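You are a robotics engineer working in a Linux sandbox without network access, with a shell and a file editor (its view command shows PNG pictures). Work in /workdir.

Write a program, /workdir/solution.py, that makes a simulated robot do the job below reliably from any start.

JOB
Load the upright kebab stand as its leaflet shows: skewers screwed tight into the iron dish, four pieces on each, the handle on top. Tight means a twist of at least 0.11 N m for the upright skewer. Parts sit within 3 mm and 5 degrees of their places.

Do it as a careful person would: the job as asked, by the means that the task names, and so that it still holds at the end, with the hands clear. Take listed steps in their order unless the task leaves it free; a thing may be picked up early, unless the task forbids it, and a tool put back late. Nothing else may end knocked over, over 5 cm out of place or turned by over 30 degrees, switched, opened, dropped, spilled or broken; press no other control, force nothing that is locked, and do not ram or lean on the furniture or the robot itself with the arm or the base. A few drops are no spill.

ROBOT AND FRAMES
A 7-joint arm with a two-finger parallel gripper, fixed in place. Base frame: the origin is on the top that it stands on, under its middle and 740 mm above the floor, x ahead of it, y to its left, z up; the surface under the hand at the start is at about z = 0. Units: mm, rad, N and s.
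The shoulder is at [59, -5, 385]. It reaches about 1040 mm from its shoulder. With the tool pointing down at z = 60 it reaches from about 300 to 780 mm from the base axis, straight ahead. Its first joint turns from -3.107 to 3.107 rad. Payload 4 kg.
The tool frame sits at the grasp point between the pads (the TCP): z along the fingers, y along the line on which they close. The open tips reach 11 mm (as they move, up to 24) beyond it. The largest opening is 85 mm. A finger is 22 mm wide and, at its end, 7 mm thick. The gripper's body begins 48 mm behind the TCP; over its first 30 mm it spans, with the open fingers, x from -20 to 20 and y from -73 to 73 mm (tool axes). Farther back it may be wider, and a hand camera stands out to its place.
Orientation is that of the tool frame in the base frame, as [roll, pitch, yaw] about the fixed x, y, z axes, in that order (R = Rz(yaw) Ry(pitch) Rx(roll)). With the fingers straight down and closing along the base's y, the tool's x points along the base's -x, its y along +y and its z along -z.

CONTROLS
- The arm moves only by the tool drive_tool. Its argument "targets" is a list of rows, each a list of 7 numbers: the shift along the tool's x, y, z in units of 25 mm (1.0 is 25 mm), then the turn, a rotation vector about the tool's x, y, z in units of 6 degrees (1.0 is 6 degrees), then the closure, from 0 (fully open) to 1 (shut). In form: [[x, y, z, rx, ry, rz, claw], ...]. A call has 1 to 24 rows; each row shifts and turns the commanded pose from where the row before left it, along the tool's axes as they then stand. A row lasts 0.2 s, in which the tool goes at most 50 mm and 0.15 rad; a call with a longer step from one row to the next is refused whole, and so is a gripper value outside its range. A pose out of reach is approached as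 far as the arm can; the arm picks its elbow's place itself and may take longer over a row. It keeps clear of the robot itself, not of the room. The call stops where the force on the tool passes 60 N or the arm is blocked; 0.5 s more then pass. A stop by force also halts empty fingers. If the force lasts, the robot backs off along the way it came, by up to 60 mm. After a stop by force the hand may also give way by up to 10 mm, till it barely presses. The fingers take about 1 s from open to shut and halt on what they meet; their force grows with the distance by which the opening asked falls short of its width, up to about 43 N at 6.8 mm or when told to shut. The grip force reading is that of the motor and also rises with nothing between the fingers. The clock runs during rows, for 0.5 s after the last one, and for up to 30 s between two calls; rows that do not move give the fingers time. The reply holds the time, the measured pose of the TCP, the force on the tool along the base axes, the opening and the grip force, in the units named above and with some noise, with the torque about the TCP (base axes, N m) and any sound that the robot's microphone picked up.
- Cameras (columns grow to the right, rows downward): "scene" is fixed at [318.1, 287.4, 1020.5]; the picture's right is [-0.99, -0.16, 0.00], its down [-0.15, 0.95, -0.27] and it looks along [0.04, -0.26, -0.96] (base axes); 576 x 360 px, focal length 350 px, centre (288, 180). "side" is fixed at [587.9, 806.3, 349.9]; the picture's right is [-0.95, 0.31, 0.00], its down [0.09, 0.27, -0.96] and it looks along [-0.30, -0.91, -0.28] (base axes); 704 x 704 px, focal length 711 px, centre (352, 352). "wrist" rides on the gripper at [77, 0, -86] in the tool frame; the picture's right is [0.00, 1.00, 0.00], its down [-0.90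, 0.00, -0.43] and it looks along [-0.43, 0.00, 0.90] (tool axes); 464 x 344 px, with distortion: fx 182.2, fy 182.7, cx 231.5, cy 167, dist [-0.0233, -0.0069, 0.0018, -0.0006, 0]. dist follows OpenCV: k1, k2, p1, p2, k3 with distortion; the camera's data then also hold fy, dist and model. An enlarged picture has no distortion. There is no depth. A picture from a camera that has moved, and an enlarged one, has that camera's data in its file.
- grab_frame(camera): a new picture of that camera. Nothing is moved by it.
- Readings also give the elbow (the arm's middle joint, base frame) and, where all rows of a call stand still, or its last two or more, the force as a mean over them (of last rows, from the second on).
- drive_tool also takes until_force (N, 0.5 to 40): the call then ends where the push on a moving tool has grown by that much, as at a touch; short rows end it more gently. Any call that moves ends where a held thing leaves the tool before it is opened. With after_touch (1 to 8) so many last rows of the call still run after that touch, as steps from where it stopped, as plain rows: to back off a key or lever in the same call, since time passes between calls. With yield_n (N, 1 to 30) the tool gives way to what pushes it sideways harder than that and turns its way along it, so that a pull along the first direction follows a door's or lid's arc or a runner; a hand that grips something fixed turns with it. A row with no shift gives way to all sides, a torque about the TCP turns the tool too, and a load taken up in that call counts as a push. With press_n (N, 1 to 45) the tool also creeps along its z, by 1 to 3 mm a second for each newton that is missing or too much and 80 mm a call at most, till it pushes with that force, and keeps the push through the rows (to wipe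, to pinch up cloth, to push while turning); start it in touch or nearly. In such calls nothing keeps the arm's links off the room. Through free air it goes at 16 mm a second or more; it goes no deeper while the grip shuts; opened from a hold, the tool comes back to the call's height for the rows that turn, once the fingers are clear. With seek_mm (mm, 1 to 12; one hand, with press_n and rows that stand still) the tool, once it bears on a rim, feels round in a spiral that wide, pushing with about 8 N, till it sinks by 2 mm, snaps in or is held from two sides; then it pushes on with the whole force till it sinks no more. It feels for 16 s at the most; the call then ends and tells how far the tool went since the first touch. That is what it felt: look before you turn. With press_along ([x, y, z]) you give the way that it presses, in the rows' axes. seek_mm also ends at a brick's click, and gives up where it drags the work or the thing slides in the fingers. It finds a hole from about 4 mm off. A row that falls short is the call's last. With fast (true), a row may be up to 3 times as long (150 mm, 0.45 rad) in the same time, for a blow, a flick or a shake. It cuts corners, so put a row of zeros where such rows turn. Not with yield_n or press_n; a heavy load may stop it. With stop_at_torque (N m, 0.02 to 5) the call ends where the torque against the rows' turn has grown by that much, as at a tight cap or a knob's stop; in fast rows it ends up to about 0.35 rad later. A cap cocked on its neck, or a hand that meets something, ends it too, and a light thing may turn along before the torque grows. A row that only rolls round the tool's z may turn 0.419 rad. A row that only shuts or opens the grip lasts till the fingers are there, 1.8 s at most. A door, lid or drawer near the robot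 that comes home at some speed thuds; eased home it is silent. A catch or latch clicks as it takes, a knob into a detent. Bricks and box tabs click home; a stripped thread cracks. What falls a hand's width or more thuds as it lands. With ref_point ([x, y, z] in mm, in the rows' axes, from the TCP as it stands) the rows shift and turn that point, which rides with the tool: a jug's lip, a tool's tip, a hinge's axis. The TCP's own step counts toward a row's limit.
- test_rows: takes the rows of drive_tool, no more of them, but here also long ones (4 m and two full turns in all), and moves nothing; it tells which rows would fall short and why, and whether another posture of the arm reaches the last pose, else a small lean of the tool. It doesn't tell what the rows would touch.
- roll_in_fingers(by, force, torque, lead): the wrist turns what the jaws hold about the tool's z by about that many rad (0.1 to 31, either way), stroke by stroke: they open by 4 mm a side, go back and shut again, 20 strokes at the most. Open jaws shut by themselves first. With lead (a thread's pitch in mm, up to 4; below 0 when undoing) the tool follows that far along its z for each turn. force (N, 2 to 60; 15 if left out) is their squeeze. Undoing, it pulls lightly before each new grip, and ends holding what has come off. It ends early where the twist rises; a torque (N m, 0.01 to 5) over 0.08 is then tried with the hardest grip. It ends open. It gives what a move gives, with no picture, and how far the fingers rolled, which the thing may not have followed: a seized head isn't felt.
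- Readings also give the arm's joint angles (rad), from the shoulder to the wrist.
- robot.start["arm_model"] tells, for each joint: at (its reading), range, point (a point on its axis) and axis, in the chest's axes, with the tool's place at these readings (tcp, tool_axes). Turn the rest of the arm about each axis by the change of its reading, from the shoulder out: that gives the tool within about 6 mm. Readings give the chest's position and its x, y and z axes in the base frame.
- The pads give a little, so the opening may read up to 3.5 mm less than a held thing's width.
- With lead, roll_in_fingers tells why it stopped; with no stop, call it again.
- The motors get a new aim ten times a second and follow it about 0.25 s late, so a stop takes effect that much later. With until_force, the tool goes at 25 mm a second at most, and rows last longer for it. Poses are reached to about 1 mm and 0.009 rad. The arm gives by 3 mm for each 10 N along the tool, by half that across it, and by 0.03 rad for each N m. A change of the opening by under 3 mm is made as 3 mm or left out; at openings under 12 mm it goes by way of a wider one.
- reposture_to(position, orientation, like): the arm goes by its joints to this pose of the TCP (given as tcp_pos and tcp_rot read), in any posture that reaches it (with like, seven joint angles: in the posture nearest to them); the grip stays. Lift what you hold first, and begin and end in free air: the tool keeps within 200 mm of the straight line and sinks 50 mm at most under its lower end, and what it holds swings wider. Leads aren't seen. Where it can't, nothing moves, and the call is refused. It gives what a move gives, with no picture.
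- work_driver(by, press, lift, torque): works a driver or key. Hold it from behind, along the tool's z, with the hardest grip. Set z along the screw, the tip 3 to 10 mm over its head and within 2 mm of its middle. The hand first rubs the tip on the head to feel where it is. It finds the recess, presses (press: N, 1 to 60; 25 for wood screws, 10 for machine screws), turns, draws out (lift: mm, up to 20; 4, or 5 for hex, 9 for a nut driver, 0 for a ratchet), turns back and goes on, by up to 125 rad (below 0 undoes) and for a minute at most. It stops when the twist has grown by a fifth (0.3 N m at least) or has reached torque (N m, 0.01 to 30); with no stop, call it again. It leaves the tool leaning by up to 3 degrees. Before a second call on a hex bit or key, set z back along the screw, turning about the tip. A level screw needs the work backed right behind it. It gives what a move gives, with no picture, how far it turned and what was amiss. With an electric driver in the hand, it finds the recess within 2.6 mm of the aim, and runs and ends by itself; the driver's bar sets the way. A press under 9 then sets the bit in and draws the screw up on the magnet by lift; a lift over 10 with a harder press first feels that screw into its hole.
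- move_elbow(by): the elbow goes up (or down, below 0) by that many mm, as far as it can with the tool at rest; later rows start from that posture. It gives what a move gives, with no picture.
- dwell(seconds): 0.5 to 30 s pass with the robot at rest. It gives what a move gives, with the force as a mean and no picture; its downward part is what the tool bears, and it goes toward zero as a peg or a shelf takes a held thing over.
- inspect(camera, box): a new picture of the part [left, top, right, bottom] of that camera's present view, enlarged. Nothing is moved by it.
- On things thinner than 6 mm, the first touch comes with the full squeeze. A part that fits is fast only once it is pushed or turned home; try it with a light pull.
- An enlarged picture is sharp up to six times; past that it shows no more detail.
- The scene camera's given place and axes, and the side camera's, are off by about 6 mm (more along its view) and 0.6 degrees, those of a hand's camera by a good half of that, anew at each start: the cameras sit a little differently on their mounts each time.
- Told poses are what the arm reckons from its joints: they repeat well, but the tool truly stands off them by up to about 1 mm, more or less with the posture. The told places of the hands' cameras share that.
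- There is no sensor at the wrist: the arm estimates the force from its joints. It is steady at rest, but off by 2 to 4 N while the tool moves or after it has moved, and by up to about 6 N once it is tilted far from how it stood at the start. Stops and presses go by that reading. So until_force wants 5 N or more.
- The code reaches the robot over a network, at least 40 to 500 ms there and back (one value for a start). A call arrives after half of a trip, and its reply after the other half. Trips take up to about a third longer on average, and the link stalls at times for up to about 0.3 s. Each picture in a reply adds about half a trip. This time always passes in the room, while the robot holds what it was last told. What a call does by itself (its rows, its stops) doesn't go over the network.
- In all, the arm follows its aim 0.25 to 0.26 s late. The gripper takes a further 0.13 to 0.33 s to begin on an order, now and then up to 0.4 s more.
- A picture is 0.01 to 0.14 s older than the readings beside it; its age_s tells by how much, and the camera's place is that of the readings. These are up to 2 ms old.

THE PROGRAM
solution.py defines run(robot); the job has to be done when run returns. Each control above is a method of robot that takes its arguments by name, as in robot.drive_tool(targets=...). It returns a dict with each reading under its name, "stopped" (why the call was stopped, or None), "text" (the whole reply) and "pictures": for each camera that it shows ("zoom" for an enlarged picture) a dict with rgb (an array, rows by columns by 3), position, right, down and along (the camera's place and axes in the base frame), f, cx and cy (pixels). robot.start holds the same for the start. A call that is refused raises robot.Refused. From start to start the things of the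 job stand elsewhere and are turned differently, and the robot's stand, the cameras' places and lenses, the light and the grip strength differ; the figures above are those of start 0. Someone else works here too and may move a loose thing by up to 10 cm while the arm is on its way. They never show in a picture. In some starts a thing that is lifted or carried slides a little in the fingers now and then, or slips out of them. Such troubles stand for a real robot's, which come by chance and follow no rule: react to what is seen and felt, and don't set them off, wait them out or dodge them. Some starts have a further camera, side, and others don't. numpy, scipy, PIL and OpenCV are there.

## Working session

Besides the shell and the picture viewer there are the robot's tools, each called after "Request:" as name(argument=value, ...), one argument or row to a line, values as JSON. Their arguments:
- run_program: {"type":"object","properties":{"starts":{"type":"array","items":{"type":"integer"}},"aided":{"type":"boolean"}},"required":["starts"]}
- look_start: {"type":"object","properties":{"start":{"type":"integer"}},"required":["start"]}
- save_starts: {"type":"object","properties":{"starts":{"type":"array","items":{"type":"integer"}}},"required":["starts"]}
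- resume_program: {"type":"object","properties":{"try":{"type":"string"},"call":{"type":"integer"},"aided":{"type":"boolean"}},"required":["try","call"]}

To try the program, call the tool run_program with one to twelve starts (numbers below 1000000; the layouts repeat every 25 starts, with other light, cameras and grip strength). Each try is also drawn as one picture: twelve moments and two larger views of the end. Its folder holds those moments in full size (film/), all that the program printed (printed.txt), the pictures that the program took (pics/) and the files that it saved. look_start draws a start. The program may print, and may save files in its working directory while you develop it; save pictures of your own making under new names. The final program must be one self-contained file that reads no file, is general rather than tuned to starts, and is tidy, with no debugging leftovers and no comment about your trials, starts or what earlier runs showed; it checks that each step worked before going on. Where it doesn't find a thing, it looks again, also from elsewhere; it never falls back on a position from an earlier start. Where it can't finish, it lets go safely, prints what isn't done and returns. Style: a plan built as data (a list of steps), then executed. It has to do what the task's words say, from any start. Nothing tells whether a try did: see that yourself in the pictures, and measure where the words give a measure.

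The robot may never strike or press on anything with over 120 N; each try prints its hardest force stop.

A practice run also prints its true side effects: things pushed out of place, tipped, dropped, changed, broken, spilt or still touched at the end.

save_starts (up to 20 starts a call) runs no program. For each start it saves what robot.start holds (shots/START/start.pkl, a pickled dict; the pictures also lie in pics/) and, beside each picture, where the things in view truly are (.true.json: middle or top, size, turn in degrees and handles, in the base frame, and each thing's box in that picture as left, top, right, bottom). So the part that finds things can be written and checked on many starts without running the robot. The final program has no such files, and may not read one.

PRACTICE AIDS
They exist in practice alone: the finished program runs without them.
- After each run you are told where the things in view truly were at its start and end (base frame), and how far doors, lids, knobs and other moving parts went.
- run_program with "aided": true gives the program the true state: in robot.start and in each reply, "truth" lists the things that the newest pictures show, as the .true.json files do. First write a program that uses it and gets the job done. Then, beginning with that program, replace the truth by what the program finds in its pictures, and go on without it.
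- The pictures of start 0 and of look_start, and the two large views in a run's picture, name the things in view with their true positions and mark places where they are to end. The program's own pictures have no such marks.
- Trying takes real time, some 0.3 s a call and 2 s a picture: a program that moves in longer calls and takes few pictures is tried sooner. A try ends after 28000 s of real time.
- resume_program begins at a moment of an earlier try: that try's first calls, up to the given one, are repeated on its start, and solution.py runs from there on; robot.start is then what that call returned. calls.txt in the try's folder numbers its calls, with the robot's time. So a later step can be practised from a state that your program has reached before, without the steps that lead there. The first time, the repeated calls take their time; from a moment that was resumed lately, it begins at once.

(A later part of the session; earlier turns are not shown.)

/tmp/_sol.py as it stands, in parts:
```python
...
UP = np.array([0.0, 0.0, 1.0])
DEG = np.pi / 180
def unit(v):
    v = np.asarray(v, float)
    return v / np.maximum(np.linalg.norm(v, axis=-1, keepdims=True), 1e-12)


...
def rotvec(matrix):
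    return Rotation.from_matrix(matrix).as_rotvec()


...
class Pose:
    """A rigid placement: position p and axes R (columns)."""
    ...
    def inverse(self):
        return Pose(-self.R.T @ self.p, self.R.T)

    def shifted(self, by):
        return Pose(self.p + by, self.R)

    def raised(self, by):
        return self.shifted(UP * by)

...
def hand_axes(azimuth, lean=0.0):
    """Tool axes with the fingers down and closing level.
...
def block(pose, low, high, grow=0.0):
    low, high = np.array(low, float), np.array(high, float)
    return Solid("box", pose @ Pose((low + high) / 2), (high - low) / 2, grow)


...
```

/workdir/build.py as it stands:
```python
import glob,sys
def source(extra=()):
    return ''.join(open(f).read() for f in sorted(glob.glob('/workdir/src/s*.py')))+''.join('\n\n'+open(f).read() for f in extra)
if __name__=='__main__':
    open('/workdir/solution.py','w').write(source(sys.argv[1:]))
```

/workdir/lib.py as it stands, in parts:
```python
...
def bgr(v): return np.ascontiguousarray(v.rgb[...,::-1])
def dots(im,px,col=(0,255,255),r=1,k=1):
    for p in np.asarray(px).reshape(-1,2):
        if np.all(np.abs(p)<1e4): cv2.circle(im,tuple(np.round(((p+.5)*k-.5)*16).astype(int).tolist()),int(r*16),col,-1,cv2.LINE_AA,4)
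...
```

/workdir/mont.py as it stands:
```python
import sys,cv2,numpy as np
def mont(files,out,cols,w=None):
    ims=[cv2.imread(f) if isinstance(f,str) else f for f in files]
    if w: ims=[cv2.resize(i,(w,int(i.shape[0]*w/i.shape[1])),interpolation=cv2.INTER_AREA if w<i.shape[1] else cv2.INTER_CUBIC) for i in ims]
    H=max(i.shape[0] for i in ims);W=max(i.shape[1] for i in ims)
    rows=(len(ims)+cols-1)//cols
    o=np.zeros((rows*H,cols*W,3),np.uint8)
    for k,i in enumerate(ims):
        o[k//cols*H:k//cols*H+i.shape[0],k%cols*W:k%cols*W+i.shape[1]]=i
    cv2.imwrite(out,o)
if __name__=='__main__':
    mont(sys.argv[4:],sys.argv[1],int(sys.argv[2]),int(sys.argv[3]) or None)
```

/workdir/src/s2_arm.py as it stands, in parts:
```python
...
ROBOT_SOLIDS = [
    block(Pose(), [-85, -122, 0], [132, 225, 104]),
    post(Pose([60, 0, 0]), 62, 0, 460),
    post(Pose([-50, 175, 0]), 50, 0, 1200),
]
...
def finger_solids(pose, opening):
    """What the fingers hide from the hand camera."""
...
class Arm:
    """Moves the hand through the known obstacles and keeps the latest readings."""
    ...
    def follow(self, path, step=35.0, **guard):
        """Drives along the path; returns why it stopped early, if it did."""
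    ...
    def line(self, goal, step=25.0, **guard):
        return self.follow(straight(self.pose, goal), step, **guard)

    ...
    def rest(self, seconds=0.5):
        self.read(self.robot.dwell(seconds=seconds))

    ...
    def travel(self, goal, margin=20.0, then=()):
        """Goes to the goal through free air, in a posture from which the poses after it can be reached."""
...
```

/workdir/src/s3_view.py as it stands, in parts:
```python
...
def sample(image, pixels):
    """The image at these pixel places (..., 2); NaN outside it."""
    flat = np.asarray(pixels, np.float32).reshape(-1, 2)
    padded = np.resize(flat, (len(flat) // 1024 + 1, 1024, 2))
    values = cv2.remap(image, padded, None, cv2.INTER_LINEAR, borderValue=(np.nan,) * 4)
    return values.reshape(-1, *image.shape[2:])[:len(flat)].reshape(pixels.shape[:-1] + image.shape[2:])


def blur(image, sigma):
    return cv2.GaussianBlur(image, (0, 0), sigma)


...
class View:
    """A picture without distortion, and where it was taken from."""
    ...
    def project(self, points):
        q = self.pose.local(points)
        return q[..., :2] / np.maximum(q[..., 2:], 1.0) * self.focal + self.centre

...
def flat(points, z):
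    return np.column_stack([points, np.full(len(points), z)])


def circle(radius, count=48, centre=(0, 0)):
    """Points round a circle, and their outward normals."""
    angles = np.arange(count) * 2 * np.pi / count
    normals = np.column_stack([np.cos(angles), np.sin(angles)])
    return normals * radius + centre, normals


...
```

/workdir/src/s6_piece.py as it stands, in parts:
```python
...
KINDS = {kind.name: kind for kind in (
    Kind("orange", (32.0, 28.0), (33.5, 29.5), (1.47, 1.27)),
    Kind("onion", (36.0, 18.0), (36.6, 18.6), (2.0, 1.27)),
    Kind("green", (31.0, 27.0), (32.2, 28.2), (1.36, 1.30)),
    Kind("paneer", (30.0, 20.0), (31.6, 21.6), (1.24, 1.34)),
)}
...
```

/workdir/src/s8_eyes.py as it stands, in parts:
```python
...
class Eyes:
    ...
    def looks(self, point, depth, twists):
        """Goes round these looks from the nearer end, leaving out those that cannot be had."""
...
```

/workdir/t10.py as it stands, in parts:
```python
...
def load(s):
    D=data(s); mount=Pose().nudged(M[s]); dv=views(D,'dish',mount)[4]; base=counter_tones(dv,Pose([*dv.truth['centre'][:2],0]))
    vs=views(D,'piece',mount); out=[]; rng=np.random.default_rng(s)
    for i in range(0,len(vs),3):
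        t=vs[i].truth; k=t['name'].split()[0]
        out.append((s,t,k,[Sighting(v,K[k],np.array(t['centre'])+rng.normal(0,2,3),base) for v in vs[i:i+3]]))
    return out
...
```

```bash
cd /workdir && awk '{print $4}' runs/018_start0/calls.txt | sort | uniq -c; awk '$2>888 && $2<955 {printf "%s:%s ", $2, substr($4,1,5)}' runs/018_start0/calls.txt; echo; awk '$2>78 && $2<320 {printf "%s:%s ", $2, substr($4,1,5)}' runs/018_start0/calls.txt
cat >> lib.py <<'EOF'

def runlog(r):
    d=sorted(glob.glob(f'/workdir/runs/{r}*'))[0]; L=pickle.load(open(d+'/log.pkl','rb'))
    for e in L['log']:
        vs=[]
        for x in e['views']:
            v=View({**x['raw'],'rgb':cv2.imdecode(x['png'],1)},Pose(*x['mount']),Pose(*x['told'])); v.hand=Pose(*x['hand']); v.w=x['w']; v.raw=x['raw']; v.blinds=finger_solids(v.hand,v.w); vs.append(v)
        e['views']=vs
    return L
EOF
python - <<'EOF'
from lib import *
L=runlog('018'); ims=[]
for e in L['log']:
    if e['tag']=='held piece':
        v=e['views'][0]; im=bgr(v); P=Pose(*e['values'][3]); k=KINDS[e['values'][0]]
        dots(im,v.project(P(flat(circle(4.6,16)[0],k.height/2))),(255,255,0),1); ims.append(im[:,58:-58])
mont(ims,'v/a.png',6,300)
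EOF
```

```text
    560 drive_tool
    108 dwell
     10 grab_frame
     96 inspect
      6 reposture_to
    108 test_rows
888.1:dwell 888.3:inspe 890.4:drive 890.5:test_ 893.9:drive 895.0:dwell 895.1:inspe 896.3:dwell 896.4:inspe 896.6:test_ 901.2:drive 902.3:dwell 902.4:inspe 902.7:test_ 907.3:drive 908.4:dwell 908.5:inspe 910.0:drive 910.1:test_ 914.9:drive 915.9:drive 918.1:drive 919.1:drive 920.1:drive 921.1:drive 922.1:drive 923.1:drive 924.7:drive 926.3:drive 927.4:dwell 927.5:inspe 927.7:test_ 930.9:drive 932.0:dwell 932.1:inspe 933.5:dwell 933.6:inspe 935.5:drive 936.5:drive 937.5:drive 938.5:drive 939.5:drive 940.5:drive 944.9:drive 947.1:drive 948.7:drive 950.1:drive 951.3:dwell 951.4:inspe 953.5:drive 953.6:test_ 
79.0:dwell 79.1:inspe 80.0:test_ 84.4:drive 85.5:dwell 85.6:inspe 85.8:test_ 88.8:drive 89.9:dwell 90.0:inspe 90.2:test_ 93.2:drive 94.3:dwell 94.4:inspe 97.7:drive 99.5:drive 103.8:repos 103.9:test_ 106.9:drive 107.9:drive 108.9:drive 111.1:drive 112.1:drive 113.1:drive 114.1:drive 115.1:drive 116.1:drive 118.1:drive 119.7:drive 119.8:test_ 125.2:drive 126.2:drive 127.3:dwell 127.5:inspe 128.8:dwell 128.9:inspe 131.0:drive 132.0:drive 133.0:drive 134.0:drive 135.0:drive 136.0:drive 138.5:drive 139.8:drive 141.1:drive 141.2:test_ 146.7:drive 151.1:drive 152.7:drive 154.6:drive 154.8:test_ 158.0:drive 159.1:dwell 159.2:inspe 161.2:drive 162.2:drive 163.2:drive 164.2:drive 165.2:drive 166.2:drive 167.2:drive 168.2:drive 168.3:test_ 173.8:drive 176.7:drive 177.8:drive 178.7:drive 179.7:drive 180.8:drive 181.8:drive 183.6:drive 183.7:test_ 189.1:drive 194.9:drive 197.4:drive 197.6:test_ 203.0:drive 208.2:drive 209.2:drive 210.2:drive 211.2:drive 212.2:drive 213.2:drive 215.2:drive 215.4:test_ 220.8:drive 226.8:drive 229.3:drive 229.5:test_ 234.9:drive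 240.1:drive 241.1:drive 242.1:drive 243.1:drive 244.1:drive 245.1:drive 247.1:drive 247.3:test_ 253.4:drive 258.6:drive 261.0:drive 261.1:test_ 266.6:drive 269.6:drive 270.6:drive 271.6:drive 272.6:drive 273.6:drive 274.6:drive 276.6:drive 276.7:test_ 282.4:drive 285.4:drive 287.2:drive 289.0:drive 290.7:drive 290.9:test_ 296.1:drive 297.2:dwell 297.3:inspe 298.7:drive 299.7:drive 300.7:drive 301.7:drive 303.9:drive 304.9:drive 305.9:drive 306.9:drive 307.9:drive 308.9:drive 310.9:drive 312.1:drive 313.4:dwell 315.0:drive 316.1:dwell 316.2:grab_ 318.1:drive 318.2:test_ 
```

View /workdir/v/a.png

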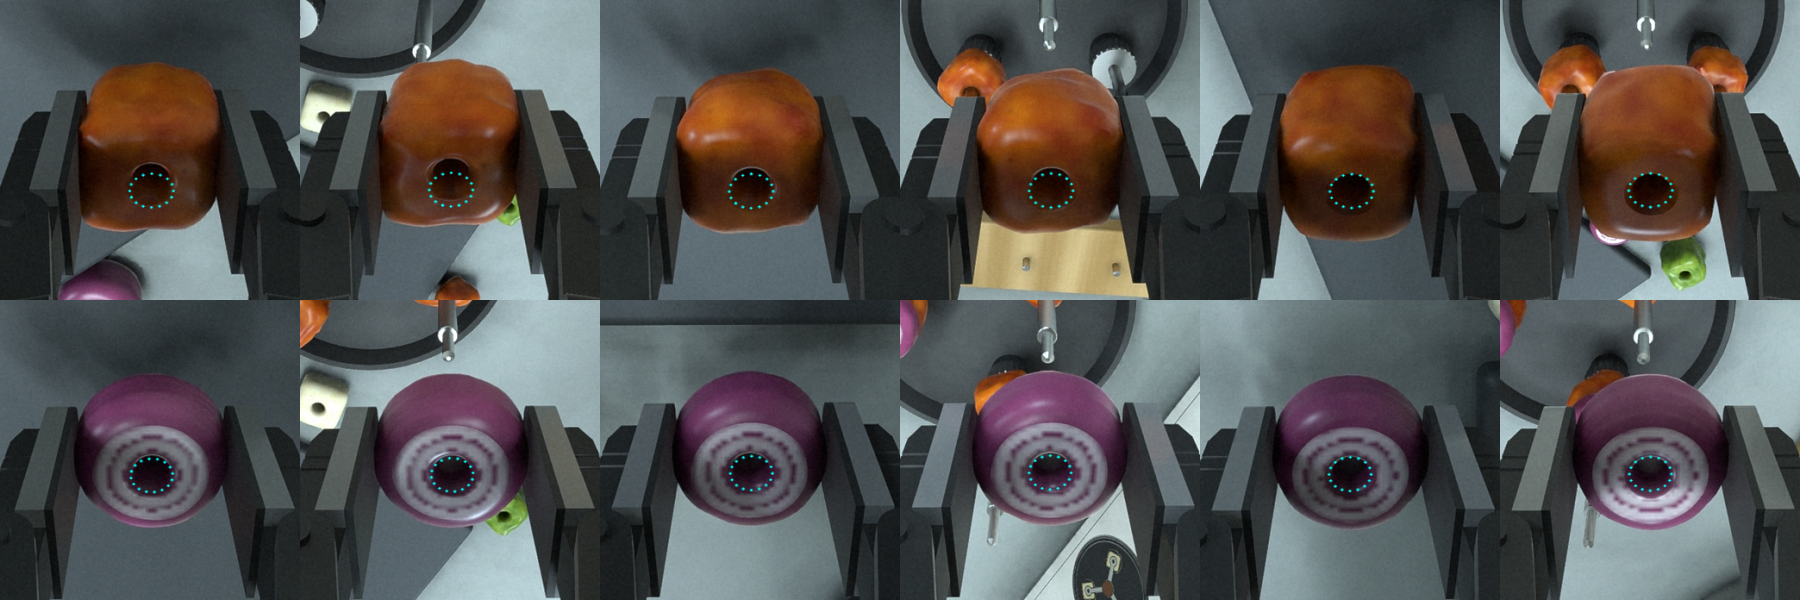

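```bash
cd /workdir && cat > ex/m1.py <<'EOF'
def run(robot):
    np.set_printoptions(precision=2, suppress=True, linewidth=200)
    solids=list(ROBOT_SOLIDS)+[block(Pose(),[-2000,-2000,-100],[2000,2000,100])]
    arm=Arm(robot,lambda:solids)
    def err(g): return f"{g.p-arm.pose.p}{rotvec(g.R@arm.pose.R.T)*1000}".replace('  ',' ')
    for P,az in (([480,100,200],20),([330,0,220],100)):
        g=Pose(P,hand_axes(az*DEG)); arm.travel(g); print('travel',err(g)); arm.rest(); print('rest',err(g)); arm.rest(1); print('rest',err(g))
        for k in range(6):
            arm.follow([g,g]); print(' fix',err(g))
        g=g.raised(-30); arm.line(g); print('line',err(g))
        for k in range(5):
            arm.follow([arm.pose.shifted(g.p-arm.pose.p)]*2); print(' shift',err(g))
        g=g.raised(-30); arm.line(g,3.); print('slow',err(g))
        for k in range(4):
            arm.follow([g.raised(3),g,g],1.5); print(' dither',err(g))
EOF
python build.py ex/m1.py
```

```text
(no output)
```

Request:
run_program(
  starts=[0],
  aided=true,
)

```text
start 0: the program ran to its end; ended at 61 s after 43 calls; force stops 0; side effects: none; picture: runs/019_start0/film.png
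truly, at the start (base frame, mm): iron drip dish middle [342.0, -119.0, 14.0], turned -46.0 degrees; orange tikka cube middle [520.0, 161.0, 26.0], turned -168.0 degrees; orange tikka cube middle [490.0, 43.0, 26.0], turned -87.0 degrees; orange tikka cube middle [384.0, 185.0, 18.0], turned -115.0 degrees; onion chunk middle [462.0, 290.0, 9.0], turned -140.0 degrees; onion chunk middle [370.0, 53.0, 9.0], turned 140.0 degrees; onion chunk middle [570.0, -52.0, 15.0], turned -29.0 degrees; green tikka cube middle [618.0, 172.0, 16.0], turned 133.0 degrees; green tikka cube middle [653.0, 135.0, 14.0], turned -146.0 degrees; green tikka cube middle [314.0, 91.0, 14.0], turned -62.0 degrees; paneer cube middle [518.0, 262.0, 13.0], turned 170.0 degrees; paneer cube middle [654.0, -26.0, 10.0], turned -23.0 degrees; paneer cube middle [410.0, -18.0, 10.0], turned 52.0 degrees; three-armed handle middle [109.0, -331.0, 16.0], turned 135.0 degrees; upright skewer middle [140.0, -145.0, 80.0], turned -155.0 degrees; upright skewer middle [170.0, -208.0, 80.0], turned -155.0 degrees
truly, at the end (base frame, mm): iron drip dish middle [342.0, -119.0, 14.0], turned -46.0 degrees; orange tikka cube middle [520.0, 161.0, 26.0], turned -168.0 degrees; orange tikka cube middle [490.0, 43.0, 26.0], turned -87.0 degrees; orange tikka cube middle [384.0, 185.0, 18.0], turned -115.0 degrees; onion chunk middle [462.0, 290.0, 9.0], turned -140.0 degrees; onion chunk middle [370.0, 53.0, 9.0], turned 140.0 degrees; onion chunk middle [570.0, -52.0, 15.0], turned -29.0 degrees; green tikka cube middle [618.0, 172.0, 16.0], turned 133.0 degrees; green tikka cube middle [653.0, 135.0, 14.0], turned -146.0 degrees; green tikka cube middle [314.0, 91.0, 14.0], turned -62.0 degrees; paneer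 cube middle [518.0, 262.0, 13.0], turned 170.0 degrees; paneer cube middle [654.0, -26.0, 10.0], turned -23.0 degrees; paneer cube middle [410.0, -18.0, 10.0], turned 52.0 degrees; three-armed handle middle [109.0, -331.0, 16.0], turned 135.0 degrees; upright skewer middle [140.0, -145.0, 80.0], turned -155.0 degrees; upright skewer middle [170.0, -208.0, 80.0], turned -155.0 degrees
travel [ 0.3 0.2 -0.1][ 0.56 0.2 -1.93]
rest [ 0.3 0.3 -0.3][0.56 0.2 0.07]
rest [ 0.3 0.3 -0.2][0.56 0.2 0.07]
 fix [ 0.3 0.3 -0.2][0.56 0.2 0.07]
 fix [ 0.7 -0.7 -0.1][0.56 0.2 0.07]
 fix [-0.5 0.3 1. ][0.56 0.2 0.07]
 fix [-0.7 0.2 -0.3][0.56 0.2 0.07]
 fix [ 0.4 -0.7 -0.1][0.56 0.2 0.07]
 fix [ 0.4 0.4 -0.1][0.56 0.2 0.07]
line [ 0.3 0. -0.1][0.56 0.2 0.07]
 shift [-0.9 -0.3 -0.2][0.56 0.2 0.07]
 shift [0.3 0. 0.1][0.56 0.2 0.07]
 shift [ 0.3 -0.1 0.1][0.56 0.2 0.07]
 shift [ 0.3 -0.1 0.1][0.56 0.2 0.07]
 shift [-0.9 -0.2 0. ][0.56 0.2 0.07]
slow [ 0.4 0.8 -0.1][0.56 0.2 0.07]
 dither [ 0.3 -0.3 -0.2][0.56 0.2 0.07]
 dither [-0.6 0.7 0.6][0.56 0.2 0.07]
 dither [ 0.2 -0.3 -0.8][-8.76 -1.06 0.06]
 dither [ 0.1 -0.5 0.2][0.38 0.14 0.07]
travel [-0.4 0.3 -0.9][ 1.44 -2.38 -1.67]
rest [-0.4 0.5 -1. ][ 3.23 -1.04 -1.67]
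rest [-0.4 0.4 -0.9][ 3.23 -1.04 -1.67]
 fix [-0.3 0.7 0.2][ 1.44 -2.38 -1.67]
 fix [-0.3 -0.5 0.1][ 3.23 -1.04 -1.67]
 fix [ 1. -0.3 0.2][-6.25 6.6 -1.65]
 fix [-0.4 0.4 0.1][ 4.21 -0.89 7.33]
 fix [ 0. -0.2 -0.6][-4.65 -2.44 -1.67]
 fix [-0.1 -0.3 0.4][ 3.23 -1.04 -1.67]
line [-0.2 0.4 -0.3][-0.63 3.54 -1.67]
 shift [ 0.1 0. -0.2][ 1.34 3.89 -1.67]
 shift [ 0.1 0. -0.2][ 1.34 3.89 -1.67]
 shift [ 0.3 -0.2 0.8][-0.63 3.54 -1.67]
 shift [ 0.4 0. -0.2][ 1.34 3.89 -1.67]
 shift [-0.7 -0.4 0.1][-0.63 3.54 -1.67]
slow [ 0.1 -0.1 -0.2][-0.63 3.54 -1.67]
 dither [ 0.3 0.1 -0.3][ 0.98 -5.51 -1.67]
 dither [-0.1 0.1 0.5][-0.61 3.54 5.33]
 dither [0.1 0.1 0.4][ 0.98 -5.51 -3.67]
 dither [ 0.  0.3 -1. ][1.36 3.88 5.33]
```

```bash
cd /workdir && cat >> src/s6_piece.py <<'EOF'


def hole_shift(before, after, mouth):
    """How far a held piece's top has moved between two views, along the tool's axes, and how alike it looks.

    Each view comes with the tool's pose; `mouth` is the pose of the hole's mouth in the tool's frame.
    """
    steps = np.arange(-20, 20.1, 0.25)
    grid = mouth.p + np.stack(np.meshgrid(steps, steps), -1) @ [unit(np.cross([0, 1, 0], mouth.axis)), [0, 1, 0]]
    charts = []
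    for view, tool in (before, after):
        light = np.nan_to_num(sample(np.log(view.smooth.max(-1) + 12), view.project(tool(grid))))
        charts.append(blur(light, 1.5) - blur(light, 12))
    scores = cv2.matchTemplate(charts[1], charts[0][44:-44, 44:-44], cv2.TM_CCOEFF_NORMED)
    row, column = np.unravel_index(scores.argmax(), scores.shape)
    return grid[row + 36, column + 36] - mouth.p, float(scores.max())
EOF
python - <<'EOF'
from lib import *
L=runlog('018'); E=[e for e in L['log'] if e['tag']=='held piece']
for a,b in zip(E[::2],E[1::2]):
    k=KINDS[a['values'][0]]; va,vb=a['views'][0],b['views'][0]
    m=va.hand.inverse()@Pose(*a['values'][3])@Pose(UP*k.height/2)
    print(k.name,hole_shift((va,va.hand),(vb,vb.hand),m))
# told camera pose against the tcp-based one
D=[]
for e in L['log']:
    for v in e['views']:
        t=View({**v.raw,'rgb':v.rgb}).told; D.append([*(t.p-v.told.p),*(rotvec(t.R@v.told.R.T)*1000)])
D=np.array(D); print(D.mean(0),D.std(0))
EOF
```

```text
orange (array([ 1.25,  0.  , -0.  ]), 0.8862088322639465)
orange (array([ 0.  , -0.25,  0.  ]), 0.9308627247810364)
orange (array([ 0.  , -0.25,  0.  ]), 0.9062156081199646)
onion (array([-0.25,  0.  ,  0.  ]), 0.9237269759178162)
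onion (array([-0.25,  0.  , -0.  ]), 0.9486246109008789)
onion (array([0., 0., 0.]), 0.8626613020896912)
[ 0.24 -0.48  0.18  0.27 -0.96 -0.37] [0.34 0.32 0.13 1.22 1.   0.64]
```

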